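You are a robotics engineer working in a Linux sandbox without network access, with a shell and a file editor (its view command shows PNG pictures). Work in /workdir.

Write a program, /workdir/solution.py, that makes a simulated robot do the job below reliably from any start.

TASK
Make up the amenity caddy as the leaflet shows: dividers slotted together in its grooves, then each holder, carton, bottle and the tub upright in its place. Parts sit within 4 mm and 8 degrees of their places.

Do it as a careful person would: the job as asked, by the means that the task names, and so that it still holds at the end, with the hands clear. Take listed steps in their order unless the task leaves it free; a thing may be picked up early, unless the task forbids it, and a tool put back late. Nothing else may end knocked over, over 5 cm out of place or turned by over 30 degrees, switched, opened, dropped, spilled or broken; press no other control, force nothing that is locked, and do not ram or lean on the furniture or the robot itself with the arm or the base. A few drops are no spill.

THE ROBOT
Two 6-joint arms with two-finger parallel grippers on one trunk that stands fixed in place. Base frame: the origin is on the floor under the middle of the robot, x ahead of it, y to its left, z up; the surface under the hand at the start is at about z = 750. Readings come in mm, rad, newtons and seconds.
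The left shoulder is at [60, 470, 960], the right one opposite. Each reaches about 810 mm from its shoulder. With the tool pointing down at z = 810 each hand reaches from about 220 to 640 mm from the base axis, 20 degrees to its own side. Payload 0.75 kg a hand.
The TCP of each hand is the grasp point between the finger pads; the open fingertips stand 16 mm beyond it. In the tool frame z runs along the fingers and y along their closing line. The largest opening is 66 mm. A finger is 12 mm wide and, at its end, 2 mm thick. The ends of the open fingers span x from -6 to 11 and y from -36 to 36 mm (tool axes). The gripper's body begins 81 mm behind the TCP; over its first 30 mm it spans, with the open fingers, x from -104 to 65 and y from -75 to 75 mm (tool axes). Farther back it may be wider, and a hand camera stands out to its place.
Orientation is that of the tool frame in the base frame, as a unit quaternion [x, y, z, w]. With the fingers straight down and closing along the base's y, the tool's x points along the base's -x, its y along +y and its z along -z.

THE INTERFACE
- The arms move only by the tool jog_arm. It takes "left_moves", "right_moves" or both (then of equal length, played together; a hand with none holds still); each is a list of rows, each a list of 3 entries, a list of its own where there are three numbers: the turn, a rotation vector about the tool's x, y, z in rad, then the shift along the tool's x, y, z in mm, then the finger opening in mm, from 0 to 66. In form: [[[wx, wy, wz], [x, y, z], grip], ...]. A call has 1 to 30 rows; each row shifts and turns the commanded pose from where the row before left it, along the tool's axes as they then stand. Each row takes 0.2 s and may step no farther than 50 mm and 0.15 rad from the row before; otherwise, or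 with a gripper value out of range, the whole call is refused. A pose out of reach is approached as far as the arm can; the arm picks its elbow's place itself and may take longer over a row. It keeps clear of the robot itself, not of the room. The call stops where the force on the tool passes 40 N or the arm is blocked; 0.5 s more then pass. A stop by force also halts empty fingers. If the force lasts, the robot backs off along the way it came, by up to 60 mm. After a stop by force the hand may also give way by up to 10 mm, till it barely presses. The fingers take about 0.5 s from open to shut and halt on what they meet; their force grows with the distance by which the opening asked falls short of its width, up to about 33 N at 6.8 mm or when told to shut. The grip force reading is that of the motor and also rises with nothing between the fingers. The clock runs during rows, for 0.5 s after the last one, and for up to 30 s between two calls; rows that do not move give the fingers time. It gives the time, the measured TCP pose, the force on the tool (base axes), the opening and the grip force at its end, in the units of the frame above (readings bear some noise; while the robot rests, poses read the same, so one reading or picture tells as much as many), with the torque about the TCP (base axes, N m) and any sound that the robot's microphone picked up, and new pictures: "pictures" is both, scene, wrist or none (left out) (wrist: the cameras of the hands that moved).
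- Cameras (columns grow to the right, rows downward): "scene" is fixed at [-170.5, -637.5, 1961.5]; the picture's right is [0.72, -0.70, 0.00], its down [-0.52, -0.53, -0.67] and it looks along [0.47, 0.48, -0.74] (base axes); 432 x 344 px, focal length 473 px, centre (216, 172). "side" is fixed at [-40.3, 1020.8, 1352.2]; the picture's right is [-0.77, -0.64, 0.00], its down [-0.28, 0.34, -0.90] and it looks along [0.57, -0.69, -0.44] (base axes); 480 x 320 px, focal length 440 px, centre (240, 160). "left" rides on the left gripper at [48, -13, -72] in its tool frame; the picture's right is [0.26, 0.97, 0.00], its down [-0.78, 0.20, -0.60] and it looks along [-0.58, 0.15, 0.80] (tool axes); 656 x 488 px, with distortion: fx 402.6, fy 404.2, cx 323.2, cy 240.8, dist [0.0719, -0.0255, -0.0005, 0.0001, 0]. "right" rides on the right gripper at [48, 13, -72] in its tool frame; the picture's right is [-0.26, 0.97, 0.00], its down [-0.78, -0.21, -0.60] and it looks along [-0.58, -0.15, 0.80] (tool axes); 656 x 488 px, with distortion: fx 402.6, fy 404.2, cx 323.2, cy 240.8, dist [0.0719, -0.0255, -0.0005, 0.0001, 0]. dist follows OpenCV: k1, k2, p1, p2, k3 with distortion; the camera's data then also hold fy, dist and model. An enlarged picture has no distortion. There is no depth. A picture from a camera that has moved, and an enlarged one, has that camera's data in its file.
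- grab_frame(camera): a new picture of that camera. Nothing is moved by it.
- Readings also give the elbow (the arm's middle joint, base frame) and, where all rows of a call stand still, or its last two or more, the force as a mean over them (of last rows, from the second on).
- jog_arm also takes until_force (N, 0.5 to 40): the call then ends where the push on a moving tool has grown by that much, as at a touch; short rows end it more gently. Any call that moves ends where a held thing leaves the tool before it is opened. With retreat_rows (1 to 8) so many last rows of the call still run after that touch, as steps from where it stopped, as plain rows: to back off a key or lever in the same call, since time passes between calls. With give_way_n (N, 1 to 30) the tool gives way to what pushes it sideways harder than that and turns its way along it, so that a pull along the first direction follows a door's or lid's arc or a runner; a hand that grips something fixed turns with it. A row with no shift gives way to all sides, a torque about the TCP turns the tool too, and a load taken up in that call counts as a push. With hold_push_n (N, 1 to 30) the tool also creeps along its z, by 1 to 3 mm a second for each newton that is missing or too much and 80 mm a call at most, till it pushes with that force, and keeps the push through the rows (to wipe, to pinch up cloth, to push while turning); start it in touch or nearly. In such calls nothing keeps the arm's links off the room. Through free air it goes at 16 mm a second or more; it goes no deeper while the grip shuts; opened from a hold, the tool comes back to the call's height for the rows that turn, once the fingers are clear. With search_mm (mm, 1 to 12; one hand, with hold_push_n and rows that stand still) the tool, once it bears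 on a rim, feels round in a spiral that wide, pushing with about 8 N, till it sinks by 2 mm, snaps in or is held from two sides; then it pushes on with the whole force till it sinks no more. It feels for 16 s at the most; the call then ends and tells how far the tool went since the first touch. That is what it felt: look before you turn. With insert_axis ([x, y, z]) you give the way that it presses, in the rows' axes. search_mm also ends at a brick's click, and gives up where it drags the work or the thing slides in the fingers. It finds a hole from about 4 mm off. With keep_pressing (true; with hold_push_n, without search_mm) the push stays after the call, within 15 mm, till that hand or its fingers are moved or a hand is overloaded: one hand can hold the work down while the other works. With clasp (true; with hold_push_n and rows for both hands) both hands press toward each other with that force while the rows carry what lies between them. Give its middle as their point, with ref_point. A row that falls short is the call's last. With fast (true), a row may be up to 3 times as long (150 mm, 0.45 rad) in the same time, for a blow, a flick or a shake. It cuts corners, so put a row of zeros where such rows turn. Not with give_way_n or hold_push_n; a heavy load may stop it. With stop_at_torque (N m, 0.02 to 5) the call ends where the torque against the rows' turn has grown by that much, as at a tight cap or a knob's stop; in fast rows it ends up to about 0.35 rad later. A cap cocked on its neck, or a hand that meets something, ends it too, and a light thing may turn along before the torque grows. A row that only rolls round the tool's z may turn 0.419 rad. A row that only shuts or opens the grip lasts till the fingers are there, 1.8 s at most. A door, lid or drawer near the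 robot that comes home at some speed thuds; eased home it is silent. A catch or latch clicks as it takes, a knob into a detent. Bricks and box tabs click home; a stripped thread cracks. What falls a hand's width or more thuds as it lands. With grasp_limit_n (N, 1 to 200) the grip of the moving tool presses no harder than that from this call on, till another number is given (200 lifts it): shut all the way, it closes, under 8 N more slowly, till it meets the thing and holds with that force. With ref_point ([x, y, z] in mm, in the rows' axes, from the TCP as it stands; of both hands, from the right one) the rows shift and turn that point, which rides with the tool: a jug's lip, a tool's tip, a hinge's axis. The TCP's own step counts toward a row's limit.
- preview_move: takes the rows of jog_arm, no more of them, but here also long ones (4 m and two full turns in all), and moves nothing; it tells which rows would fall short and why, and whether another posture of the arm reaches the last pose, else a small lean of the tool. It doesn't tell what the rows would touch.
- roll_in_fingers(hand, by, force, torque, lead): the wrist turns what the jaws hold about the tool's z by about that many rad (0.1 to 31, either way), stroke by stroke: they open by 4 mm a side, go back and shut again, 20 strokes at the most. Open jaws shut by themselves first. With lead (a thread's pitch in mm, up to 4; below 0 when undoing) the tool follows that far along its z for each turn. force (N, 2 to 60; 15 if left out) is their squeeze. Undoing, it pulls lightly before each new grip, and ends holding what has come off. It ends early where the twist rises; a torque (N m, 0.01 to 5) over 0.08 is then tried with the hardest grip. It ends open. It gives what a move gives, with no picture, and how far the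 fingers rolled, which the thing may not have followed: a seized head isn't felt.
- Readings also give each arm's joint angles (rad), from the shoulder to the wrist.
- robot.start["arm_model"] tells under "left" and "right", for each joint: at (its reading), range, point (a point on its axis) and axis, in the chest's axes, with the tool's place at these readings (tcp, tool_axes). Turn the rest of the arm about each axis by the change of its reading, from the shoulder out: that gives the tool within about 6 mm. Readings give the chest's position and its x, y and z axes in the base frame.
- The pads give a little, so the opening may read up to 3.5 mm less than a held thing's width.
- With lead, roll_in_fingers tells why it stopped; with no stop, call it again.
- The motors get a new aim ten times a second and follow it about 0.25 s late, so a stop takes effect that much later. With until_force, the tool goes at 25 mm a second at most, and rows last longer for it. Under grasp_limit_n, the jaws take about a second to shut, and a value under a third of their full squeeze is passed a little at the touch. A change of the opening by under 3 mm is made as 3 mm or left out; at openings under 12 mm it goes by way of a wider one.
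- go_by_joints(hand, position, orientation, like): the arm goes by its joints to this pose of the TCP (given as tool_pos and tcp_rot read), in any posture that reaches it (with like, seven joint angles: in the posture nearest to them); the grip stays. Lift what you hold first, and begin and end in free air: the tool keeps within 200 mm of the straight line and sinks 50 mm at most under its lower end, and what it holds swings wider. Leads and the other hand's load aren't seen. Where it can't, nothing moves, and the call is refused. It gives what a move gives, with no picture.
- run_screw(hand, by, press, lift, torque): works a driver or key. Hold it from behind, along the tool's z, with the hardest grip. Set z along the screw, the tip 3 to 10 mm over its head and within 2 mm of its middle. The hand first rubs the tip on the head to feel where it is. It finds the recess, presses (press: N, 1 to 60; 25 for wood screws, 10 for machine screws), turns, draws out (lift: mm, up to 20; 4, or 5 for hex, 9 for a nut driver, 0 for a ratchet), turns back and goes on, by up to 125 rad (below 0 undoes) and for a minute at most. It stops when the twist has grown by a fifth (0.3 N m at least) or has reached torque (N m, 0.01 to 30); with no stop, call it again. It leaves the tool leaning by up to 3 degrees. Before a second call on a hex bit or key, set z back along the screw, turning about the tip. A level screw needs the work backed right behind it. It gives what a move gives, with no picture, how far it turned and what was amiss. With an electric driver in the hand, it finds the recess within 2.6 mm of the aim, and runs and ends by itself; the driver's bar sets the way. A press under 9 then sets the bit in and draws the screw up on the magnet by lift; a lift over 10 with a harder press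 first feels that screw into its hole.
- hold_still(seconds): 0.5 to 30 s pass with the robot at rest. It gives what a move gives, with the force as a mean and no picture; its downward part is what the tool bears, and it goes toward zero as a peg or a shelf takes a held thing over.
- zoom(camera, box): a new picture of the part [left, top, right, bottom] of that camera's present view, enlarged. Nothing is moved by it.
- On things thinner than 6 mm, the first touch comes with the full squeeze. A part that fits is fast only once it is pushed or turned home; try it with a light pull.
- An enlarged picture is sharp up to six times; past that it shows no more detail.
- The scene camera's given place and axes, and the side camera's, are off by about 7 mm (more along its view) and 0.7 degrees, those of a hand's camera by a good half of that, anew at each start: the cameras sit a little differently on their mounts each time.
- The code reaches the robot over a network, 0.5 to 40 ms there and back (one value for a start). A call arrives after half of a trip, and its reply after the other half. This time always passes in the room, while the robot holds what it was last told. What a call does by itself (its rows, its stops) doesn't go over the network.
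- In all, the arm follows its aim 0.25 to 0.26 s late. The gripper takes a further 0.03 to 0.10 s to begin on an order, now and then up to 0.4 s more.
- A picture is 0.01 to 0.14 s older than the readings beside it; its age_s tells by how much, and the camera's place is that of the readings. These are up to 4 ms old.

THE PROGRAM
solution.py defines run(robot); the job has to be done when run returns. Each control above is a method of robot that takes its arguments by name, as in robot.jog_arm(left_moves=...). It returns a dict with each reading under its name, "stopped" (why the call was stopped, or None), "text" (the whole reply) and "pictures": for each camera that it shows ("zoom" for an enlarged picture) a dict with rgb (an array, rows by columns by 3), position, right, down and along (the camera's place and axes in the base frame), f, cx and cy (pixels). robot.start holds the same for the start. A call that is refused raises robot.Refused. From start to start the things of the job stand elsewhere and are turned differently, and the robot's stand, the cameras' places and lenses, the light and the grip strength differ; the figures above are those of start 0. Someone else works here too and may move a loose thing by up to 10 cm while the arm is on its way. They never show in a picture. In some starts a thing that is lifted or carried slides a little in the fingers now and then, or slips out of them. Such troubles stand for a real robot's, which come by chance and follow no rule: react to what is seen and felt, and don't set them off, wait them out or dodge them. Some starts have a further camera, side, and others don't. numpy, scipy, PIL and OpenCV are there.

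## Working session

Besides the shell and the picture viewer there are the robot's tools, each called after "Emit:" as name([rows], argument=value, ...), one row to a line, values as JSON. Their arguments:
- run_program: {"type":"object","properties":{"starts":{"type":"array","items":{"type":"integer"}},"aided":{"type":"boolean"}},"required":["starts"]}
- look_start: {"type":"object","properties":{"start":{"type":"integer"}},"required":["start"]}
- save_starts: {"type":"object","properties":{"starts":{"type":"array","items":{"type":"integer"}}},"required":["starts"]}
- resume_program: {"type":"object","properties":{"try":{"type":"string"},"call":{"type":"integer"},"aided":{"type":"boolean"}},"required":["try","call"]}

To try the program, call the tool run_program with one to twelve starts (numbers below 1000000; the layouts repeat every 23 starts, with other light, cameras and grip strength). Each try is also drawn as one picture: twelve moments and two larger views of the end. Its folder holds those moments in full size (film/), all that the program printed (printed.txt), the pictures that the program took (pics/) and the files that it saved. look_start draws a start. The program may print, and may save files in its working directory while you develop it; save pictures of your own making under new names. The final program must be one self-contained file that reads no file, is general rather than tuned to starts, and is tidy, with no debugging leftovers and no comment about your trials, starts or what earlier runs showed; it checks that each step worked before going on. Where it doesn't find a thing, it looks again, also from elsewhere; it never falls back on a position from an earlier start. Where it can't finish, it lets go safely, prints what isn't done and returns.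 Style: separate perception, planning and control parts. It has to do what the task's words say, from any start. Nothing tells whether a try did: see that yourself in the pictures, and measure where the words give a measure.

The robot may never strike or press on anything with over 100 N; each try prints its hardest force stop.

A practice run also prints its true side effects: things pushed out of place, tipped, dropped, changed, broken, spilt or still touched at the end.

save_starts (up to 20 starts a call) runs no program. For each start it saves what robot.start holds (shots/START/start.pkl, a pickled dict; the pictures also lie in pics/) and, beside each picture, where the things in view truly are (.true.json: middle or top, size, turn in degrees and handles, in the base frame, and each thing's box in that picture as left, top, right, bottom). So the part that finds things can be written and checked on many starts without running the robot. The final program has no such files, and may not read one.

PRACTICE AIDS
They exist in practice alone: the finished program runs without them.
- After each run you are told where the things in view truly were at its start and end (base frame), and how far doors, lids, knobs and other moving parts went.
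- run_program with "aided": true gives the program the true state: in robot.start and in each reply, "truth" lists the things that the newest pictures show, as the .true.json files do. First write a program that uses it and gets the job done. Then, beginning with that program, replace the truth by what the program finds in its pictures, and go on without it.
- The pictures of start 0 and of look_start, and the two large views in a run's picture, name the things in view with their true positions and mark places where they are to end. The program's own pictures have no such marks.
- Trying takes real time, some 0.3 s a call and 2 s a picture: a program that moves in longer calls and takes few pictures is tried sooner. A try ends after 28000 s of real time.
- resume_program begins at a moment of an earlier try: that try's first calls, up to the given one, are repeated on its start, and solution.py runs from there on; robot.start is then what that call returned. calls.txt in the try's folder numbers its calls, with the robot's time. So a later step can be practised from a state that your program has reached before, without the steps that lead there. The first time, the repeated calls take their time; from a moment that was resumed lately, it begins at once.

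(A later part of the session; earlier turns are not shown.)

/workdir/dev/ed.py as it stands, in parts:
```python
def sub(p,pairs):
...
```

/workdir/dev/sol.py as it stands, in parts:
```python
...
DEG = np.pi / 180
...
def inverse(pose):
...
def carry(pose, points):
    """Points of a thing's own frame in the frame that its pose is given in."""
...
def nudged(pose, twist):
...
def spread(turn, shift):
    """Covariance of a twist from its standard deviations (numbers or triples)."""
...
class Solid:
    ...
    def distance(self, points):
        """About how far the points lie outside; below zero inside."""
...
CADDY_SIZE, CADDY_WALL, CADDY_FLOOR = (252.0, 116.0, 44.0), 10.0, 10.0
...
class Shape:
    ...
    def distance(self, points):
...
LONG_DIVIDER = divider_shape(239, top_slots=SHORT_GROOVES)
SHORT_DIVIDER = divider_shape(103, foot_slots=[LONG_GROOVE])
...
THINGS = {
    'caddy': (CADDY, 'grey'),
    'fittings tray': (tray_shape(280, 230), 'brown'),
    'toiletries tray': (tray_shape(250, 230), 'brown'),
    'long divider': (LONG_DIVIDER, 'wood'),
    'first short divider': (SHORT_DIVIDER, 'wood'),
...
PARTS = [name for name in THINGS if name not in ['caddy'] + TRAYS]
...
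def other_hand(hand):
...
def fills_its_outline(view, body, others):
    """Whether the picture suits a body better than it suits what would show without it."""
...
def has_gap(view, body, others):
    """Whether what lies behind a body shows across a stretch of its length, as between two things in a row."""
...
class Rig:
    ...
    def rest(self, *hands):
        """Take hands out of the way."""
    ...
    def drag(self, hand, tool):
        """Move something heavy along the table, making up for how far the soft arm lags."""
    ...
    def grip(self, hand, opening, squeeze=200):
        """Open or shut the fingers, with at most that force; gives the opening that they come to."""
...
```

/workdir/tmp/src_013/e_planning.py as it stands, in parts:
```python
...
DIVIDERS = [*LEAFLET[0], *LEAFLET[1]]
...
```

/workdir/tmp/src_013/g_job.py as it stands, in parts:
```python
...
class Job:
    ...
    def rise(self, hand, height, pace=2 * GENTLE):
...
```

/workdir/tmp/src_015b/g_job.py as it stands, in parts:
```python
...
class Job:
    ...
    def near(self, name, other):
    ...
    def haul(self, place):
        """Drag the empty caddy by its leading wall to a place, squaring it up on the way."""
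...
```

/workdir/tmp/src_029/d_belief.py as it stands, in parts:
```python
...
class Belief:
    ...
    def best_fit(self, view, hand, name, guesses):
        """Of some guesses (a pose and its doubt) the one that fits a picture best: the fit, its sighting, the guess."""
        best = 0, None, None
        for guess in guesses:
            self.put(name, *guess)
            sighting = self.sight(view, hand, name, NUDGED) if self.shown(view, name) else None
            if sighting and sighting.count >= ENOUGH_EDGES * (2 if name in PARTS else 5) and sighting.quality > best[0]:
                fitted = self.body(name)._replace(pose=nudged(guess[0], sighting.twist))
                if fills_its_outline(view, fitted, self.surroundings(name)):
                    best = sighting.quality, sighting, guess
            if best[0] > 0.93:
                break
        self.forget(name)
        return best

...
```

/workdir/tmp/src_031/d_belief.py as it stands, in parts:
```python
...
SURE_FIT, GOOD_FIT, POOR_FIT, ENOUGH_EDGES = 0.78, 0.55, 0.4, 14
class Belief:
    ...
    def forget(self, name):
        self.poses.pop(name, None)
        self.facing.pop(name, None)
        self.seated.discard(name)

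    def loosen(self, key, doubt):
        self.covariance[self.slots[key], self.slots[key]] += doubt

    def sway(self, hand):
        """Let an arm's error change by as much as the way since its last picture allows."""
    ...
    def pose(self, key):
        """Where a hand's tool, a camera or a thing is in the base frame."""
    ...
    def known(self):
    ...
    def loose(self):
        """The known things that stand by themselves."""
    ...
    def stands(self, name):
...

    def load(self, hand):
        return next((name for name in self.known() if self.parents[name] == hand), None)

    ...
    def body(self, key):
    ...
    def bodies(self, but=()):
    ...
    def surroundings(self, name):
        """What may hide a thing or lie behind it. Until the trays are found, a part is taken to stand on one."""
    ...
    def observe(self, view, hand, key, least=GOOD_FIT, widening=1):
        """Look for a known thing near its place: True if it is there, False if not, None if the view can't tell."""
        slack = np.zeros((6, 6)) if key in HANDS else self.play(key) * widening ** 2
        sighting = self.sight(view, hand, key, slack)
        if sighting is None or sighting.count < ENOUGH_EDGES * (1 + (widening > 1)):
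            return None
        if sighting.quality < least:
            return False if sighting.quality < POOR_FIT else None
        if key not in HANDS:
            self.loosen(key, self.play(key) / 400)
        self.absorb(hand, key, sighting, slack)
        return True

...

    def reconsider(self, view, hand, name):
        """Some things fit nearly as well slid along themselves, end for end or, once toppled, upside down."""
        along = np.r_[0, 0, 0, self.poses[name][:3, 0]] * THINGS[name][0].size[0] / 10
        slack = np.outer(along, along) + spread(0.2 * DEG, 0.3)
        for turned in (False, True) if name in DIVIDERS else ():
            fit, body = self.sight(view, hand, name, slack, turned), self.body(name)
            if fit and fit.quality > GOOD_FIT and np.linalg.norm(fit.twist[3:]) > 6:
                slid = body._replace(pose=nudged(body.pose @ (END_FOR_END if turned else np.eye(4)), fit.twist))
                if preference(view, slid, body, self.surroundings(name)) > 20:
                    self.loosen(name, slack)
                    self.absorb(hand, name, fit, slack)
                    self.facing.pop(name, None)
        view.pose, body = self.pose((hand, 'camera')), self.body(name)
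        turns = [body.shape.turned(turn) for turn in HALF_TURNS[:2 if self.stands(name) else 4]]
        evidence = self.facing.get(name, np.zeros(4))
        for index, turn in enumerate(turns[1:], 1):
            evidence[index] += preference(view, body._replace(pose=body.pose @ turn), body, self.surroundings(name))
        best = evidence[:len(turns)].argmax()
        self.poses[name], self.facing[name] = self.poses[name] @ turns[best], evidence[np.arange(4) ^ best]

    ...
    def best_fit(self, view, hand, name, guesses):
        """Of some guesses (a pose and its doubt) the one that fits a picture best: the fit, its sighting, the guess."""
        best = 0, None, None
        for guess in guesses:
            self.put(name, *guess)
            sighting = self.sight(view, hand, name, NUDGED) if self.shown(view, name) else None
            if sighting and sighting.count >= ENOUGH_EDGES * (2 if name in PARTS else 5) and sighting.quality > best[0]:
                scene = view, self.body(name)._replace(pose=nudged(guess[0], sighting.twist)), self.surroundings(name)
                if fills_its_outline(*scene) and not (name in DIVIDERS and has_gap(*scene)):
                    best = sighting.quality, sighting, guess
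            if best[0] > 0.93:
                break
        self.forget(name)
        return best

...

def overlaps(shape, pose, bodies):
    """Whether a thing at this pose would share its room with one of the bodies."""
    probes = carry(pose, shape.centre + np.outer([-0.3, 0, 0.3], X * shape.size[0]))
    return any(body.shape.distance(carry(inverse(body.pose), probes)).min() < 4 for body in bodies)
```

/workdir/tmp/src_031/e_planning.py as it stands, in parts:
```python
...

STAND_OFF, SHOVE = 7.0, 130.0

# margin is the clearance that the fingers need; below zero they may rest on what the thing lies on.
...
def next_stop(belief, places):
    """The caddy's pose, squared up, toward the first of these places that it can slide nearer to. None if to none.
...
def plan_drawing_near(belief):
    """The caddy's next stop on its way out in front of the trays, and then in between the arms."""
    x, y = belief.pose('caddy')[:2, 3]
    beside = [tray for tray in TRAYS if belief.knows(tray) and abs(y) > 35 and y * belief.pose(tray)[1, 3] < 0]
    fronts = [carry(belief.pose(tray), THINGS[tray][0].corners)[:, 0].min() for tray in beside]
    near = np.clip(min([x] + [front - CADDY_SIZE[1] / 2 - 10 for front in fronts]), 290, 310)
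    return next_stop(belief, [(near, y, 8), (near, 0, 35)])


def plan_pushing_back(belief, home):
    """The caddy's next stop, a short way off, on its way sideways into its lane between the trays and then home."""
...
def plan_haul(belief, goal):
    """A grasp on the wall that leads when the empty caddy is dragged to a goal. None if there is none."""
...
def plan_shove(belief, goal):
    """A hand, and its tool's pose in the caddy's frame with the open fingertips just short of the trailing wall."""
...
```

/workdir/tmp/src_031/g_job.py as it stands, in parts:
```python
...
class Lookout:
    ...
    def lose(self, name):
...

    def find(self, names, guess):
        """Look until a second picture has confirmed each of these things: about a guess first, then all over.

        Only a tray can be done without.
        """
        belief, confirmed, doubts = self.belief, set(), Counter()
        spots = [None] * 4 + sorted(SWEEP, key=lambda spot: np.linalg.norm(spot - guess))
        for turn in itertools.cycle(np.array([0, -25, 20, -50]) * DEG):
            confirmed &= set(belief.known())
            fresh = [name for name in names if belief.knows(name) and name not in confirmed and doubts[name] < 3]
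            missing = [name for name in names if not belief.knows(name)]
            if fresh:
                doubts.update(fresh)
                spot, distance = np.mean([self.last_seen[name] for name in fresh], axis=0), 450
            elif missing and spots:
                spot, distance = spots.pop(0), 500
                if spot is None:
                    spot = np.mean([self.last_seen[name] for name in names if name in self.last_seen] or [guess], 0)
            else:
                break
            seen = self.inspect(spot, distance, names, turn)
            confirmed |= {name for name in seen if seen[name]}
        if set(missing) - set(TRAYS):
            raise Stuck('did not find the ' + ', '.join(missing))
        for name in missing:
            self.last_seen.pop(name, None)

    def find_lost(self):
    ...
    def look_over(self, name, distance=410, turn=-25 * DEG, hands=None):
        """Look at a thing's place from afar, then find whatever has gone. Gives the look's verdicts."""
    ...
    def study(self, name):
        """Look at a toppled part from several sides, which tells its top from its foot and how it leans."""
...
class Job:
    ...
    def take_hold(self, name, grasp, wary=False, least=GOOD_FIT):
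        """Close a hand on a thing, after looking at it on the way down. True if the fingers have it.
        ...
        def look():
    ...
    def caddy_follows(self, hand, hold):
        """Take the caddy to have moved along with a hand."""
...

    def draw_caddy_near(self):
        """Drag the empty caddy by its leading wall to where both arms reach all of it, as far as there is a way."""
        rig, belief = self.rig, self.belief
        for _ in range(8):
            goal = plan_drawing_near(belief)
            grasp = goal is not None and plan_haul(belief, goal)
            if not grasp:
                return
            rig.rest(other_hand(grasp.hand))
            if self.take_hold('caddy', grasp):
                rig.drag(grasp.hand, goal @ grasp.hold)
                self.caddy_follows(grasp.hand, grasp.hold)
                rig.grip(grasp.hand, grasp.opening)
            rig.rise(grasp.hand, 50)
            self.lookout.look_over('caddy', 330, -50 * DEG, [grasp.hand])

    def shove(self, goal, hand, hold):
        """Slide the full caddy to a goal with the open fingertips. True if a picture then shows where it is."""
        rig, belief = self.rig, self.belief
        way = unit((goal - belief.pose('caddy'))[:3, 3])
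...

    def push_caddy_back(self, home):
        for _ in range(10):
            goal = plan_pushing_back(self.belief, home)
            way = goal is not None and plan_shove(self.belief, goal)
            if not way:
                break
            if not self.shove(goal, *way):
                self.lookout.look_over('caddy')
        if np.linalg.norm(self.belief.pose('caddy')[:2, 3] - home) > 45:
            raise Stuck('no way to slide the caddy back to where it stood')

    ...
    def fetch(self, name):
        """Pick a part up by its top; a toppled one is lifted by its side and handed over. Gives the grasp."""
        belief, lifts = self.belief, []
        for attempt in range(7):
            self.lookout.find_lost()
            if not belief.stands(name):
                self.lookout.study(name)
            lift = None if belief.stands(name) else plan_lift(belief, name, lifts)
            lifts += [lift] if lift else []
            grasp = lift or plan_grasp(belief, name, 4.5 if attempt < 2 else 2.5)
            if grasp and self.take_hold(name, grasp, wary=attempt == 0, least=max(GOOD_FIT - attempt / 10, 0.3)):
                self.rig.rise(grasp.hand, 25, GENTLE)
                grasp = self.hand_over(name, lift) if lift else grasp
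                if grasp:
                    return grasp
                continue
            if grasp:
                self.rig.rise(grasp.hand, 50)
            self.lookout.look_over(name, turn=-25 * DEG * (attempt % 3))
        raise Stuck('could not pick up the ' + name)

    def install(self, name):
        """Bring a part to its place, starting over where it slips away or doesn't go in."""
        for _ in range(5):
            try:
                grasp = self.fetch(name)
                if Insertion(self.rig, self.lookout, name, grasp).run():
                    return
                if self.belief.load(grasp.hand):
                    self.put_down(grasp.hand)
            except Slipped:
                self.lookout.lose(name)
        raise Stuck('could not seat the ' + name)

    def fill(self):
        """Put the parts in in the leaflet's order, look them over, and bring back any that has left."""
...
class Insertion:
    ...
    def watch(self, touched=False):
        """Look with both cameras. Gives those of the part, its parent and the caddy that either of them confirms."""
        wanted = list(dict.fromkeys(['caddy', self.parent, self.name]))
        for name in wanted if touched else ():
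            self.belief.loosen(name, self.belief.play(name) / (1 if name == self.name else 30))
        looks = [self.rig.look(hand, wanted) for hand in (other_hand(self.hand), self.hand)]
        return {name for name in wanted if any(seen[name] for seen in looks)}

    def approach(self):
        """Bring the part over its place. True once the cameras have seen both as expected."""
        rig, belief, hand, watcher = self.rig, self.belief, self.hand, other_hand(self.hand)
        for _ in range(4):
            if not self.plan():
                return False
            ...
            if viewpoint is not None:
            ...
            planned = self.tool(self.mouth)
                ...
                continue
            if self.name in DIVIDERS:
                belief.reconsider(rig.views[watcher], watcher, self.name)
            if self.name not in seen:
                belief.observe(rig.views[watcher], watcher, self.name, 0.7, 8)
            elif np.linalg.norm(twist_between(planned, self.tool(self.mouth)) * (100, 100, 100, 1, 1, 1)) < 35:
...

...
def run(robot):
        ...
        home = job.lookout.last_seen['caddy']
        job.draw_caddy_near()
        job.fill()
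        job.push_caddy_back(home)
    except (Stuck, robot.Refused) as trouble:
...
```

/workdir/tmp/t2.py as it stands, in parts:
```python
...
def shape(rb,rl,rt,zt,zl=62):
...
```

```bash
cd /workdir && cat dev/ed.py && python3 - <<'EOF'
import sys; sys.path.insert(0,'dev')
from ed import sub
sub('d_belief.py',[
("""        if sighting.quality < least:
            return False if sighting.quality < POOR_FIT else None
""","""        if sighting.quality < least:
            poor = GOOD_FIT if self.is_bare(key) and sighting.count > 7 * ENOUGH_EDGES else POOR_FIT
            return False if sighting.quality < poor else None
"""),
("""    def load(self, hand):
""","""    def is_bare(self, name):
        \"\"\"Whether a thing is the caddy with nothing in it, which shows its edges plainly.\"\"\"
        return name == 'caddy' and not self.seated

    def load(self, hand):
"""),
("""    def reconsider(self, view, hand, name):
        \"\"\"Some things fit nearly as well slid along themselves, end for end or, once toppled, upside down.\"\"\"
        along = np.r_[0, 0, 0, self.poses[name][:3, 0]] * THINGS[name][0].size[0] / 10
        slack = np.outer(along, along) + spread(0.2 * DEG, 0.3)
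        for turned in (False, True) if name in DIVIDERS else ():
""","""    def try_sliding(self, view, hand, name):
        \"\"\"A divider or the empty caddy fits nearly as well slid along itself. Take the place that a picture prefers.\"\"\"
        along = np.r_[0, 0, 0, self.poses[name][:3, 0]] * THINGS[name][0].size[0] / 10
        slack = np.outer(along, along) + spread(0.2 * DEG, 0.3)
        for turned in (False, True) if name in DIVIDERS else (False,) * self.is_bare(name):
"""),
("""                    self.facing.pop(name, None)
        view.pose, body = self.pose((hand, 'camera')), self.body(name)
""","""                    self.facing.pop(name, None)

    def reconsider(self, view, hand, name):
        \"\"\"Some things also fit nearly as well end for end or, once toppled, upside down.\"\"\"
        self.try_sliding(view, hand, name)
        view.pose, body = self.pose((hand, 'camera')), self.body(name)
"""),
("""                scene = view, self.body(name)._replace(pose=nudged(guess[0], sighting.twist)), self.surroundings(name)
                if fills_its_outline(*scene) and not (name in DIVIDERS and has_gap(*scene)):
                    best = sighting.quality, sighting, guess
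""","""                fitted = self.body(name)._replace(pose=nudged(guess[0], sighting.twist))
                if is_credible(view, fitted, self.surroundings(name)):
                    best = sighting.quality, sighting, guess
"""),
("""def overlaps(shape, pose, bodies):
    \"\"\"Whether a thing at this pose would share its room with one of the bodies.\"\"\"
    probes = carry(pose, shape.centre + np.outer([-0.3, 0, 0.3], X * shape.size[0]))
    return any(body.shape.distance(carry(inverse(body.pose), probes)).min() < 4 for body in bodies)
""","""def overlaps(shape, pose, bodies, gap=4):
    \"\"\"Whether a thing at this pose would share its room with one of the bodies.\"\"\"
    probes = carry(pose, shape.centre + np.outer([-0.3, 0, 0.3], X * shape.size[0]))
    return any(body.shape.distance(carry(inverse(body.pose), probes)).min() < gap for body in bodies)


def is_credible(view, body, others):
    \"\"\"Whether a body whose edges fit a picture is all there, and isn't a like one that is already known.\"\"\"
    alike = [other for other in others if other.paint == body.paint]
    return (not overlaps(body.shape, body.pose, alike, 1) and fills_its_outline(view, body, others)
            and not (body.shape in (LONG_DIVIDER, SHORT_DIVIDER) and has_gap(view, body, others)))
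"""),
])
sub('e_planning.py',[
("STAND_OFF, SHOVE = 7.0, 130.0\n","STATION, STAND_OFF, SHOVE = np.array([300.0, 0.0]), 7.0, 130.0\n"),
("""    near = np.clip(min([x] + [front - CADDY_SIZE[1] / 2 - 10 for front in fronts]), 290, 310)
    return next_stop(belief, [(near, y, 8), (near, 0, 35)])
""","""    near = np.clip(min([x] + [front - CADDY_SIZE[1] / 2 - 10 for front in fronts]), STATION[0] - 10, STATION[0] + 10)
    return next_stop(belief, [(near, y, 8), (near, STATION[1], 35)])
"""),
])
sub('g_job.py',[
("""    def draw_caddy_near(self):
        \"\"\"Drag the empty caddy by its leading wall to where both arms reach all of it, as far as there is a way.\"\"\"
        rig, belief = self.rig, self.belief
        for _ in range(8):
            goal = plan_drawing_near(belief)
            grasp = goal is not None and plan_haul(belief, goal)
            if not grasp:
                return
            rig.rest(other_hand(grasp.hand))
            if self.take_hold('caddy', grasp):
                rig.drag(grasp.hand, goal @ grasp.hold)
                self.caddy_follows(grasp.hand, grasp.hold)
                rig.grip(grasp.hand, grasp.opening)
            rig.rise(grasp.hand, 50)
            self.lookout.look_over('caddy', 330, -50 * DEG, [grasp.hand])

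    def shove(self, goal, hand, hold):
        \"\"\"Slide the full caddy to a goal with the open fingertips. True if a picture then shows where it is.\"\"\"
""","""    def haul(self, goal, grasp):
        \"\"\"Drag the empty caddy to a goal by its leading wall, and see where it has got to.\"\"\"
        rig, hand = self.rig, grasp.hand
        rig.rest(other_hand(hand))
        if self.take_hold('caddy', grasp):
            rig.drag(hand, goal @ grasp.hold)
            self.caddy_follows(hand, grasp.hold)
            rig.grip(hand, grasp.opening)
        rig.rise(hand, 50)
        self.lookout.look_over('caddy', 330, -50 * DEG, [hand])

    def shove(self, goal, hand, hold):
        \"\"\"Push the caddy to a goal with the open fingertips. True if a picture then shows where it is.\"\"\"
"""),
("""    def push_caddy_back(self, home):
        for _ in range(10):
            goal = plan_pushing_back(self.belief, home)
            way = goal is not None and plan_shove(self.belief, goal)
            if not way:
                break
            if not self.shove(goal, *way):
                self.lookout.look_over('caddy')
        if np.linalg.norm""","""    def slide_caddy(self, next_goal):
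        \"\"\"Move the caddy along the table from stop to stop, as far as there is a way.\"\"\"
        belief = self.belief
        for goal in itertools.takewhile(lambda stop: stop is not None, (next_goal(belief) for _ in range(10))):
            if grasp := belief.is_bare('caddy') and plan_haul(belief, goal):
                self.haul(goal, grasp)
            elif not (way := plan_shove(belief, goal)):
                break
            elif not self.shove(goal, *way):
                self.lookout.look_over('caddy')

    def draw_caddy_near(self):
        \"\"\"Bring the caddy to where both arms reach all of it, unless it is about there.\"\"\"
        if np.linalg.norm(self.belief.pose('caddy')[:2, 3] - STATION) > 50:
            self.slide_caddy(plan_drawing_near)

    def push_caddy_back(self, home):
        self.slide_caddy(functools.partial(plan_pushing_back, home=home))
        if np.linalg.norm"""),
("""            self.lookout.find_lost()
            if not belief.stands(name):
                self.lookout.study(name)
""","""            if attempt == 4:
                self.lookout.lose_all_near(name)
            self.lookout.find_lost()
            if not belief.stands(name):
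                self.lookout.study(name)
"""),
("""        for _ in range(5):
            try:
                grasp = self.fetch(name)
""","""        for _ in range(5):
            try:
                self.draw_caddy_near()
                grasp = self.fetch(name)
"""),
("""    def find(self, names, guess):
""","""    def lose_all_near(self, name):
        \"\"\"Drop what is believed of a part and its neighbours, so that they are searched afresh.\"\"\"
        for other in self.belief.loose():
            if other in PARTS and np.linalg.norm(self.last_seen[other] - self.last_seen[name]) < 80:
                self.lose(other)

    def find(self, names, guess):
"""),
("""        \"\"\"Look with both cameras. Gives those of the part, its parent and the caddy that either of them confirms.\"\"\"
""","""        \"\"\"Look with both cameras. Gives those of the part, its parent and the caddy that they confirm.

        One camera is enough for that; but the one that holds the part sees too little of the caddy to overrule the other.
        \"\"\"
"""),
("""        looks = [self.rig.look(hand, wanted) for hand in (other_hand(self.hand), self.hand)]
        return {name for name in wanted if any(seen[name] for seen in looks)}
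""","""        far, near = (self.rig.look(hand, wanted) for hand in (other_hand(self.hand), self.hand))
        return {name for name in wanted if far[name] or near[name] and (name != 'caddy' or far[name] is None)}
"""),
("""            if self.name in DIVIDERS:
                belief.reconsider(rig.views[watcher], watcher, self.name)
""","""            if self.name in DIVIDERS:
                belief.try_sliding(rig.views[watcher], watcher, 'caddy')
                belief.reconsider(rig.views[watcher], watcher, self.name)
"""),
("""        job.draw_caddy_near()
        job.fill()
""","""        job.fill()
"""),
])
EOF
awk 'length>120{print FILENAME": "FNR}' src/*.py; ./build.sh; dev/seg.sh 036_start203 150 240 200
```

```text
def sub(p,pairs):
    p='/workdir/src/'+p if '/' not in p else p
    s=open(p).read()
    for a,b in pairs:
        if isinstance(a,tuple):
            i=s.index(a[0]); j=s.index(a[1],i) if a[1] else len(s); s=s[:i]+b+s[j:]
        else:
            assert s.count(a)==1,(p,a,s.count(a)); s=s.replace(a,b)
    open(p,'w').write(s)
src/g_job.py: 386
[150] look l fishdi+77/25~3
[150] rel fishdi caddy+fishdi [-0.2 -0.2 0.6] tilt [0.2 0.2] yaw 0.20 sd [0.93, 0.49, 0.68] h 0.5..0.8
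[150] ## release
[151] grip l 14.671338956534543 -> 14.8 0.0
[152] mv l [325.4 28.2 841.9] miss [1.6 0.7 0.2] [-0. -0.4 0.5] F [-0.4 0.4 -4.5] 
[153] look r caddy+92/355 fishdi+95/42 lodi+97/149 shca+93/17
[154] look l caddy+76/82 fishdi+88/47
[154] rel fishdi caddy+fishdi [-0.6 0.2 0.2] tilt [1.3 -0.1] yaw 0.14 sd [0.66, 0.43, 0.41] h 0.0..0.3
[154] ## install second short divider
[154] ## fetch second short divider
[154] ## take_hold second short divider
[155] mv l [455. 501.5 852.6] miss [-2.9 -3.9 1.3] [-1.1 -0.1 0.3] F [1.6 1.1 -0.8] 
[156] look l seshdi+90/44~8 caddy+91/171~7 fitr+99/71 lodi+86/45 fishdi+92/23~2 seho+95/49 soap+89/63~2 condi+78/52
[157] mv l [455.2 488. 813. ] miss [-2.8 -5. 3. ] [-1. -0. -0.1] F [1.6 0.8 2.6] 
[158] look l seshdi+72/97 fitr+100/32 shca+93/55 soap+84/61 condi+96/17
[159] mv l [455. 488. 811.] miss [-2.2 -2. -1. ] [-0.9 0.1 0.4] F [-7.6 -1. 2.8] 
[160] mv l [455. 488. 811.] miss [-1.3 -2.1 -0.9] [-0.6 0.1 0.2] F [-6. -1.2 1. ] 
[161] mv l [455. 488. 811.] miss [1.2 -1.5 3. ] [-0.6 -0.5 0.2] F [-0.8 -0.6 -5.6] 
[162] mv l [455.1 488. 789. ] miss [-2. -4.2 -1.8] [-1. 0.2 0.2] F [-1. -0.5 4.6] C
[163] mv l [455.1 488. 789. ] miss [1.3 -1.2 1.5] [-0.5 0. 0.3] F [2.1 1. -4.3] 
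[164] mv l [455.1 488. 789. ] miss [-0.8 -1.9 -0.4] [-0.2 -0.1 -0.4] F [4.5 2.8 0. ] 
[165] grip l 0 -> 2.9 33.0
[166] mv l [454.2 485.6 813.5] miss [1.6 -0.3 0.3] [-0.2 -0.2 0. ] F [-0.8 -0.2 -5.5] 
[166] ## approach
[166] ## plan
[167] mv r [358. -186.3 905.7] miss [-1.2 0.6 -1.3] [0.3 0.2 -0.1] F [-3.4 -1.3 -1.6] 
[168] mv l [326.7 -58.9 853.8] miss [4.9 -1.7 -3.2] [0.3 -0.7 0.3] F [-5.6 16.8 -0.2] 
[169] look r caddy+80/241~6 seshdi+84/70~4 lodi+88/37
[170] look l caddy+80/209~3 seshdi+74/51~2 totr+58/26~3
[170] rel seshdi caddy+seshdi [11.1 5.4 50.1] tilt [2. -5.2] yaw 0.94 sd [0.51, 0.36, 0.61] h 45.3..54.9
[171] mv l [325.3 -59.5 834.3] miss [0.4 1. -0.6] [0.2 -0.6 -0.1] F [1.4 -5.4 3.1] 
[172] look r caddy+82/252 seshdi+89/63~5 lodi+79/29 fishdi+96/17 shca+99/53
[173] look l caddy+57/94 seshdi+79/51~6
[173] rel seshdi caddy+seshdi [-2.9 1.3 41.9] tilt [0.7 2.5] yaw 0.66 sd [0.33, 0.29, 0.35] h 39.7..44.2
[173] ## enter
[174] mv l [327.2 -59. 829.2] miss [0. 1. -0.7] [0.3 -0.4 0. ] F [6.8 -17.3 -2. ] 
[175] mv l [327.2 -59. 829.2] miss [-2.2 0.5 -1.7] [0.1 0.3 0. ] F [-1.1 3.5 1.6] 
[176] stir l 1.2 miss [0.9 -0.6 4.7] F [4.7 -13.2 -2.3]
[177] look r caddy+80/239 seshdi+84/66 lodi+65/25 fishdi+91/15~3 shca+99/53
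[178] look l seshdi+69/53~2
[178] rel seshdi caddy+seshdi [0.2 -0.2 32.5] tilt [0.4 0.2] yaw 0.17 sd [0.38, 0.43, 0.42] h 32.3..32.6
[179] mv l [328.1 -59.3 830.4] miss [0.1 0. -0.7] [-0. -0. 0.1] F [0.1 -0.6 -5.3] 
[180] stir l 1.5 miss [0.2 0.2 2.3] F [3.6 -11.3 -3. ]
[181] look r caddy+76/246 seshdi+85/62 lodi+68/25 fishdi+97/15~2 shca+99/53
[182] look l caddy+63/99~11 seshdi+69/51
[182] rel seshdi caddy+seshdi [10.9 0.3 30.4] tilt [0.2 -0.7] yaw 0.04 sd [0.53, 0.36, 0.52] h 29.8..31.1
[182] ## lower
[182] ## sink 21
[183] mv l [317.5 -58.9 815.4] miss [9.3 1.8 8.1] [-0.9 -0.8 0.7] F [10.8 -15.3 -1.3] C
[185] look r caddy+74/242~10 seshdi+86/59 lodi+69/25 fishdi+97/15 shca+99/52
[186] look l caddy+73/85~11 seshdi+68/52 lodi+100/47
[186] rel seshdi caddy+seshdi [9.9 0.8 29.4] tilt [-0.8 -0.9] yaw 0.51 sd [0.5, 0.36, 0.51] h 28.6..30.2
[187] stir l 1.6 miss [6.1 2.2 4.8] F [8.2 -16.9 -1.7]
[188] mv l [317.1 -58.3 815.9] miss [5.8 2.3 3.7] [-0.3 -0.5 0.4] F [6.3 -5.2 3.2] C
[189] mv l [317.1 -58.3 814.9] miss [5.8 2. 4.1] [-0.1 -0.4 0.2] F [-3.3 14. 2.2] C
[191] look r caddy+75/245~8 seshdi+83/55 lodi+81/34 fishdi+90/17 shca+99/53
[192] look l caddy+84/72~11 seshdi+68/51 lodi!1/14
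[192] rel seshdi caddy+seshdi [10.1 0.4 25.7] tilt [0.2 -1.4] yaw 0.88 sd [0.53, 0.43, 0.57] h 24.4..27.0
[193] stir l 1.9 miss [7.8 1.3 3.9] F [7.7 -12.9 -4.2]
[194] mv l [314. -56.5 814. ] miss [7.3 1. 3.8] [-0.4 -0.8 0.3] F [5. -4.6 4.1] C
[196] look r caddy+72/243~9 seshdi+85/56 lodi+74/36 fishdi+84/16 shca+99/53
[197] look l caddy+89/67~10 seshdi+64/51 lodi!1/15
[197] rel seshdi caddy+seshdi [9.8 0.7 24. ] tilt [-0.4 -1. ] yaw 0.61 sd [0.53, 0.43, 0.57] h 23.1..24.9
[198] stir l 2.2 miss [7.4 1. 6.1] F [9.2 -15.9 -1.9]
[199] mv l [312.5 -56.2 814.4] miss [7.3 0.8 2.6] [-0.3 -0.7 0.3] F [5.9 -5.5 3.8] C
[201] look r caddy+71/247~9 seshdi+85/55 lodi+77/36 fishdi+76/16 shca+99/53
[202] look l caddy+89/66~10 seshdi+62/51 lodi!1/18
[202] rel seshdi caddy+seshdi [9.5 0.4 23. ] tilt [-0.3 -1. ] yaw 0.78 sd [0.57, 0.43, 0.58] h 22.0..23.9
[202] ## sink 11
[203] mv l [311.3 -55.8 808.6] miss [8.5 0.8 4.8] [-0.6 -0.9 0.4] F [6.6 -7.9 3.6] C
[204] mv l [311.3 -55.8 805.1] miss [8.6 1.1 6.8] [-0.6 -0.9 0.1] F [2.6 6.9 0.7] C
[206] look r caddy+72/248~9 seshdi+82/54 lodi+79/23~8 fishdi+87/16 shca+98/53
[207] look l caddy+93/61~9 seshdi+62/49 lodi+95/61~4
[207] rel seshdi caddy+seshdi [9.2 0.3 18.1] tilt [0. -1.6] yaw 0.56 sd [0.56, 0.39, 0.54] h 16.7..19.5
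[208] stir l 1.6 miss [6.4 0.7 4.3] F [8.3 -15. -4.3]
[209] mv l [311.6 -55. 804.5] miss [6.1 0.6 7.1] [-0.5 -0.6 0.2] F [1.3 9.5 -0.1] C
[211] look r caddy+75/248~9 seshdi+81/48 lodi+80/32~3 fishdi+94/18 shca+99/53
[212] look l caddy+93/60~10 seshdi+69/48~3 lodi+97/69~2
[212] rel seshdi caddy+seshdi [10.1 0.4 18.1] tilt [-0.7 -0.6] yaw 0.20 sd [0.49, 0.3, 0.45] h 17.5..18.7
[213] stir l 1.9 miss [7.3 0.7 4. ] F [9.1 -17.1 -3.9]
[214] mv l [307.8 -54.8 804.5] miss [7. 0.7 6.7] [-0.5 -0.7 0.1] F [2.9 4.5 3.1] C
[216] look r caddy+76/247~9 seshdi+71/49 lodi+84/37~2 fishdi+86/17 shca+98/53
[217] look l caddy+81/68~11 seshdi+68/47~3 lodi+95/69
[217] rel seshdi caddy+seshdi [10.6 0.5 17.9] tilt [-0.5 -1.1] yaw 0.15 sd [0.46, 0.27, 0.43] h 16.8..18.9
[218] stir l 2.2 miss [6.5 1.5 5.8] F [8.7 -15. -2.3]
[219] mv l [304.9 -54.5 804.5] miss [6.3 1.2 6.1] [-0.5 -0.7 0.1] F [3.5 -0.7 5.3] C
[221] look r caddy+78/240~8 seshdi+80/50 lodi+77/41~9 fishdi+87/19 shca+99/53
[222] look l caddy+94/59~10 seshdi+68/45~3 lodi+97/70~8
[222] rel seshdi caddy+seshdi [10.5 0.4 18. ] tilt [-0.3 -0.9] yaw 0.47 sd [0.52, 0.4, 0.54] h 17.1..18.8
[223] stir l 2.5 miss [6.3 1.2 4.9] F [7.1 -14.1 -2.6]
[224] mv l [302. -53.1 805. ] miss [5.8 1.4 6.6] [-0.2 -0.4 0.2] F [1.3 0.6 3.9] C
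[226] look r caddy+77/237~7 seshdi+82/45 lodi+78/44 fishdi+91/19 shca+99/53
[227] look l caddy+93/58~11 seshdi+67/47~2 lodi+97/71
[227] rel seshdi caddy+seshdi [10. 0.8 17.9] tilt [-0.1 -0.6] yaw 0.40 sd [0.49, 0.41, 0.52] h 17.3..18.5
[228] stir l 2.8 miss [6.2 2. 4.1] F [6.8 -15.4 -3.2]
[228] #FAILED sink
[228] #FAILED lower
[229] mv l [304.6 -49.7 838.6] miss [0.5 1. -0. ] [0.1 -0.1 0.1] F [-0.8 -0.3 -5.4] 
[229] ## approach
[229] ## plan
[230] mv r [282.7 -236.9 939. ] miss [0.4 -0.9 3.1] [0.6 -0.1 -0.2] F [6.9 2.2 0.8] 
[231] mv l [298.4 -51.7 856. ] miss [-1.9 1. -3.9] [0.5 0.3 0.3] F [-2.5 6.6 -0.4] 
[232] look r caddy+79/231~5 seshdi+78/51~6 lodi+57/59~9 fishdi+87/15 shca+92/37~7
[233] look l seshdi+89/48~5 fishdi+89/48~5
[233] rel seshdi caddy+seshdi [-9. 0.5 57.4] tilt [-0.4 0.8] yaw 1.02 sd [0.6, 0.66, 0.62] h 56.7..58.1
[234] mv l [305.2 -52.6 834.2] miss [1.1 -1.3 9. ] [-0.4 -0.4 0.2] F [-0.8 -0.4 3.4] 
[235] look r caddy+80/211 seshdi+79/65 lodi+62/60 shca+90/48
[236] look l seshdi+79/50~4
[236] rel seshdi caddy+seshdi [1.5 -1.3 48. ] tilt [-0.4 -0.6] yaw 0.24 sd [0.35, 0.59, 0.46] h 47.4..48.5
[236] ## enter
[237] mv l [305.3 -52.8 831.8] miss [0.5 -0.7 3.7] [-0.3 -0. 0.3] F [-0.2 -0.7 2.7] 
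[238] mv l [305.3 -52.8 831.8] miss [1.6 -0.1 2.8] [-0.1 -0.3 0.1] F [1.6 -1.6 3.5] 
[239] stir l 1.2 miss [1.5 -0.4 5.7] F [2. -4.5 -1.9]
[240] look r caddy+84/195 seshdi+90/63 lodi+56/52 shca+97/36
```

```bash
cd /workdir && python3 dev/rep.py 036_start203 178 182 186 185 && cat > tmp/st4.py <<'EOF'
import re,glob,collections,numpy as np
n=0; ev=collections.defaultdict(list)
for f in sorted(glob.glob('runs/0[23][0-9]_start*/log.txt')):
    run=f.split('/')[1]
    if int(run[:3]) not in (24,26,27,28,29,30,36): continue
    ctx=None; part=None; prev=None
    for l in open(f):
        m=re.match(r'\[(\d+) \d+s\] (.*)',l)
        if not m: continue
        c,t=int(m[1]),m[2]
        if t.startswith('## '):
            ctx=t.split()[1]
            if ctx=='install': part=t[11:]
        if t.startswith('look') and ctx in('enter','sink'):
            d={k:(v,int(q or 0),int(cn or 0),int(tw or 0)) for k,v,q,cn,tw in re.findall(r'([a-z]+)([+?!W])(\d+)?/?(\d+)?~?(\d+)?',t)}
            second=prev is not None and prev[0]==c-1
            n+=1
            if 'caddy' in d and d['caddy'][3]>=6: ev[run[4:].replace('start',''),part].append((c,'2nd' if second else '1st',*d['caddy'][1:]))
            prev=(c,d)
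print(n)
for k,v in ev.items(): print(k,v[:6],len(v))
EOF
python3 tmp/st4.py
```

```text
5896
('135', 'second short divider') [(156, '2nd', 85, 73, 10), (160, '1st', 92, 170, 10), (161, '2nd', 88, 43, 10), (165, '1st', 90, 172, 9)] 4
('139', 'second short divider') [(176, '2nd', 70, 94, 10), (180, '1st', 81, 238, 10), (181, '2nd', 81, 86, 9), (185, '1st', 83, 240, 9), (186, '2nd', 85, 84, 8), (189, '1st', 84, 238, 8)] 16
('140', 'second short divider') [(170, '2nd', 73, 104, 9), (174, '1st', 89, 188, 9), (175, '2nd', 78, 82, 9), (179, '1st', 85, 195, 6), (180, '2nd', 82, 68, 8)] 5
('143', 'second short divider') [(165, '2nd', 77, 97, 10), (169, '1st', 90, 189, 10), (170, '2nd', 85, 86, 10), (174, '1st', 89, 195, 8), (175, '2nd', 88, 78, 9), (179, '1st', 89, 194, 9)] 9
('144', 'second short divider') [(160, '2nd', 61, 113, 10), (163, '1st', 88, 255, 10), (164, '2nd', 64, 106, 10), (167, '1st', 89, 253, 9), (168, '2nd', 70, 98, 10), (172, '1st', 88, 253, 10)] 15
('146', 'second short divider') [(177, '2nd', 91, 61, 11), (181, '1st', 78, 187, 10), (182, '2nd', 95, 51, 10), (185, '1st', 75, 188, 10)] 4
('147', 'second short divider') [(163, '2nd', 78, 85, 9), (166, '1st', 79, 260, 9), (167, '2nd', 92, 70, 9), (171, '1st', 79, 257, 8), (172, '2nd', 85, 75, 9), (176, '1st', 79, 258, 8)] 15
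('153', 'second short divider') [(170, '2nd', 70, 92, 11), (173, '1st', 81, 195, 11), (174, '2nd', 72, 89, 10), (178, '1st', 80, 197, 10), (179, '2nd', 82, 86, 10), (182, '1st', 81, 197, 10)] 12
('156', 'second short divider') [(177, '2nd', 79, 65, 10)] 1
('168', 'second short divider') [(161, '2nd', 78, 92, 10), (164, '1st', 83, 214, 10), (165, '2nd', 82, 86, 9), (169, '1st', 80, 207, 8), (170, '2nd', 85, 85, 9), (174, '1st', 82, 206, 8)] 11
('157', 'second short divider') [(196, '2nd', 81, 68, 11), (199, '1st', 72, 222, 10), (200, '2nd', 83, 64, 10), (204, '1st', 79, 223, 8), (205, '2nd', 82, 36, 9)] 5
('158', 'second short divider') [(170, '2nd', 68, 102, 10), (174, '1st', 78, 174, 10), (175, '2nd', 80, 87, 10), (179, '1st', 77, 174, 9), (180, '2nd', 83, 79, 10), (184, '1st', 76, 174, 9)] 15
('159', 'second short divider') [(160, '2nd', 74, 96, 9), (163, '1st', 81, 202, 9), (164, '2nd', 76, 92, 9), (167, '1st', 80, 214, 7), (168, '2nd', 82, 87, 9), (172, '1st', 87, 199, 8)] 10
('162', 'second short divider') [(185, '2nd', 77, 93, 10), (188, '1st', 86, 246, 10), (189, '2nd', 80, 92, 10), (193, '1st', 86, 243, 9), (194, '2nd', 85, 88, 10), (198, '1st', 87, 242, 9)] 11
('166', 'second short divider') [(161, '2nd', 70, 82, 10), (164, '1st', 79, 204, 10), (165, '2nd', 75, 75, 10), (169, '1st', 76, 219, 8), (170, '2nd', 77, 43, 9)] 5
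('170', 'second short divider') [(175, '2nd', 78, 84, 10), (179, '1st', 80, 258, 10), (180, '2nd', 84, 61, 10), (185, '1st', 81, 257, 9), (186, '2nd', 83, 45, 9), (189, '1st', 79, 258, 7)] 7
('171', 'second short divider') [(141, '2nd', 81, 95, 11), (146, '1st', 84, 221, 10), (147, '2nd', 85, 66, 10), (150, '1st', 83, 216, 8), (151, '2nd', 84, 57, 10)] 5
('172', 'second short divider') [(184, '2nd', 72, 90, 12), (187, '1st', 87, 198, 11), (188, '2nd', 77, 83, 11), (192, '1st', 85, 204, 7), (193, '2nd', 81, 71, 10), (198, '1st', 86, 207, 7)] 9
('174', 'second short divider') [(159, '2nd', 79, 94, 9), (164, '1st', 85, 221, 9), (165, '2nd', 85, 62, 9)] 3
('177', 'second short divider') [(197, '2nd', 68, 96, 10), (201, '1st', 77, 258, 10), (202, '2nd', 66, 95, 9), (206, '1st', 76, 255, 9), (213, '2nd', 81, 68, 11)] 5
('178', 'second short divider') [(197, '2nd', 80, 70, 12), (200, '1st', 89, 190, 11), (201, '2nd', 84, 69, 11), (205, '1st', 87, 200, 9), (206, '2nd', 85, 63, 10), (211, '1st', 85, 203, 8)] 7
('179', 'second short divider') [(148, '2nd', 71, 103, 11), (152, '1st', 82, 200, 10), (153, '2nd', 82, 93, 10), (157, '1st', 84, 200, 8), (158, '2nd', 89, 83, 9), (161, '1st', 85, 202, 9)] 9
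('181', 'second short divider') [(181, '2nd', 82, 51, 9)] 1
('182', 'second short divider') [(166, '2nd', 83, 74, 10), (171, '1st', 86, 227, 10), (172, '2nd', 85, 45, 9), (176, '1st', 84, 244, 7), (177, '2nd', 82, 35, 8)] 5
('184', 'second short divider') [(157, '2nd', 68, 86, 9), (160, '1st', 82, 233, 8), (161, '2nd', 64, 94, 9), (165, '1st', 80, 239, 8), (166, '2nd', 79, 72, 8), (169, '1st', 80, 235, 8)] 10
('185', 'second short divider') [(160, '2nd', 80, 78, 10), (163, '1st', 88, 234, 10), (164, '2nd', 82, 77, 10), (168, '1st', 87, 242, 8), (169, '2nd', 87, 74, 9), (173, '1st', 86, 243, 8)] 12
('186', 'second short divider') [(156, '2nd', 85, 90, 10), (161, '1st', 88, 194, 9)] 2
('188', 'second short divider') [(177, '2nd', 80, 88, 11), (181, '1st', 81, 184, 10)] 2
('189', 'second short divider') [(162, '2nd', 77, 74, 10), (166, '1st', 84, 184, 9), (167, '2nd', 85, 63, 9), (170, '1st', 82, 190, 8), (171, '2nd', 87, 52, 8), (176, '1st', 82, 194, 8)] 6
('180', 'second short divider') [(159, '2nd', 72, 69, 13), (162, '1st', 79, 238, 13), (163, '2nd', 76, 69, 11), (167, '1st', 81, 239, 10), (168, '2nd', 79, 63, 10), (171, '1st', 81, 242, 9)] 9
('191', 'second short divider') [(161, '2nd', 73, 97, 10), (164, '1st', 82, 208, 9), (165, '2nd', 75, 96, 9), (170, '1st', 80, 210, 8), (171, '2nd', 82, 88, 9), (175, '1st', 82, 211, 8)] 14
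('192', 'second short divider') [(167, '2nd', 76, 83, 9), (171, '1st', 87, 188, 9), (172, '2nd', 84, 73, 9), (176, '1st', 88, 188, 8), (177, '2nd', 93, 65, 9), (181, '1st', 88, 190, 8)] 11
('195', 'second short divider') [(167, '2nd', 74, 102, 12), (170, '1st', 80, 199, 11), (171, '2nd', 81, 94, 11), (175, '1st', 80, 208, 8), (176, '2nd', 85, 77, 10), (179, '1st', 81, 208, 7)] 7
('196', 'second short divider') [(172, '2nd', 84, 88, 11), (176, '1st', 82, 193, 11)] 2
('197', 'second short divider') [(189, '2nd', 81, 87, 10), (193, '1st', 80, 211, 10), (194, '2nd', 85, 84, 10), (198, '1st', 81, 213, 9), (199, '2nd', 86, 80, 9), (202, '1st', 83, 216, 9)] 11
('198', 'second short divider') [(165, '2nd', 81, 84, 11), (168, '1st', 80, 220, 11), (174, '2nd', 84, 48, 11)] 3
('199', 'second short divider') [(264, '2nd', 80, 96, 11), (267, '1st', 87, 203, 10), (268, '2nd', 80, 94, 10), (272, '1st', 88, 197, 9), (273, '2nd', 82, 93, 10), (278, '1st', 90, 188, 9)] 7
('1093', 'second short divider') [(181, '2nd', 75, 72, 13), (184, '1st', 85, 239, 12), (185, '2nd', 80, 65, 12), (188, '1st', 84, 231, 12), (189, '2nd', 81, 62, 11), (193, '1st', 84, 237, 10)] 10
('200', 'second short divider') [(154, '2nd', 67, 84, 11), (157, '1st', 69, 264, 10), (158, '2nd', 74, 74, 10), (162, '1st', 71, 262, 9), (163, '2nd', 80, 60, 10), (167, '1st', 77, 255, 9)] 7
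('201', 'second short divider') [(180, '2nd', 85, 78, 11), (191, '1st', 80, 218, 9), (192, '2nd', 71, 168, 8), (196, '1st', 80, 214, 8), (197, '2nd', 70, 168, 8), (202, '1st', 81, 212, 7)] 8
('203', 'second short divider') [(182, '2nd', 63, 99, 11), (185, '1st', 74, 242, 10), (186, '2nd', 73, 85, 11), (191, '1st', 75, 245, 8), (192, '2nd', 84, 72, 11), (196, '1st', 72, 243, 9)] 30
('204', 'second short divider') [(167, '2nd', 83, 95, 10), (171, '1st', 88, 177, 9)] 2
('205', 'second short divider') [(161, '2nd', 64, 117, 11), (165, '1st', 84, 210, 10), (166, '2nd', 75, 95, 10), (171, '1st', 83, 218, 9), (172, '2nd', 82, 68, 9)] 5
('206', 'second short divider') [(182, '2nd', 77, 82, 10), (185, '1st', 81, 216, 10), (186, '2nd', 84, 72, 10), (191, '1st', 80, 220, 7), (192, '2nd', 82, 44, 9)] 5
('207', 'second short divider') [(146, '2nd', 78, 97, 9), (150, '1st', 76, 238, 9), (151, '2nd', 84, 80, 9), (155, '1st', 76, 239, 8), (156, '2nd', 83, 71, 9), (160, '1st', 75, 244, 8)] 7
('208', 'second short divider') [(184, '2nd', 86, 76, 10), (187, '1st', 90, 204, 10), (188, '2nd', 87, 75, 9), (192, '1st', 91, 204, 9), (193, '2nd', 88, 69, 9), (198, '1st', 88, 208, 8)] 9
```

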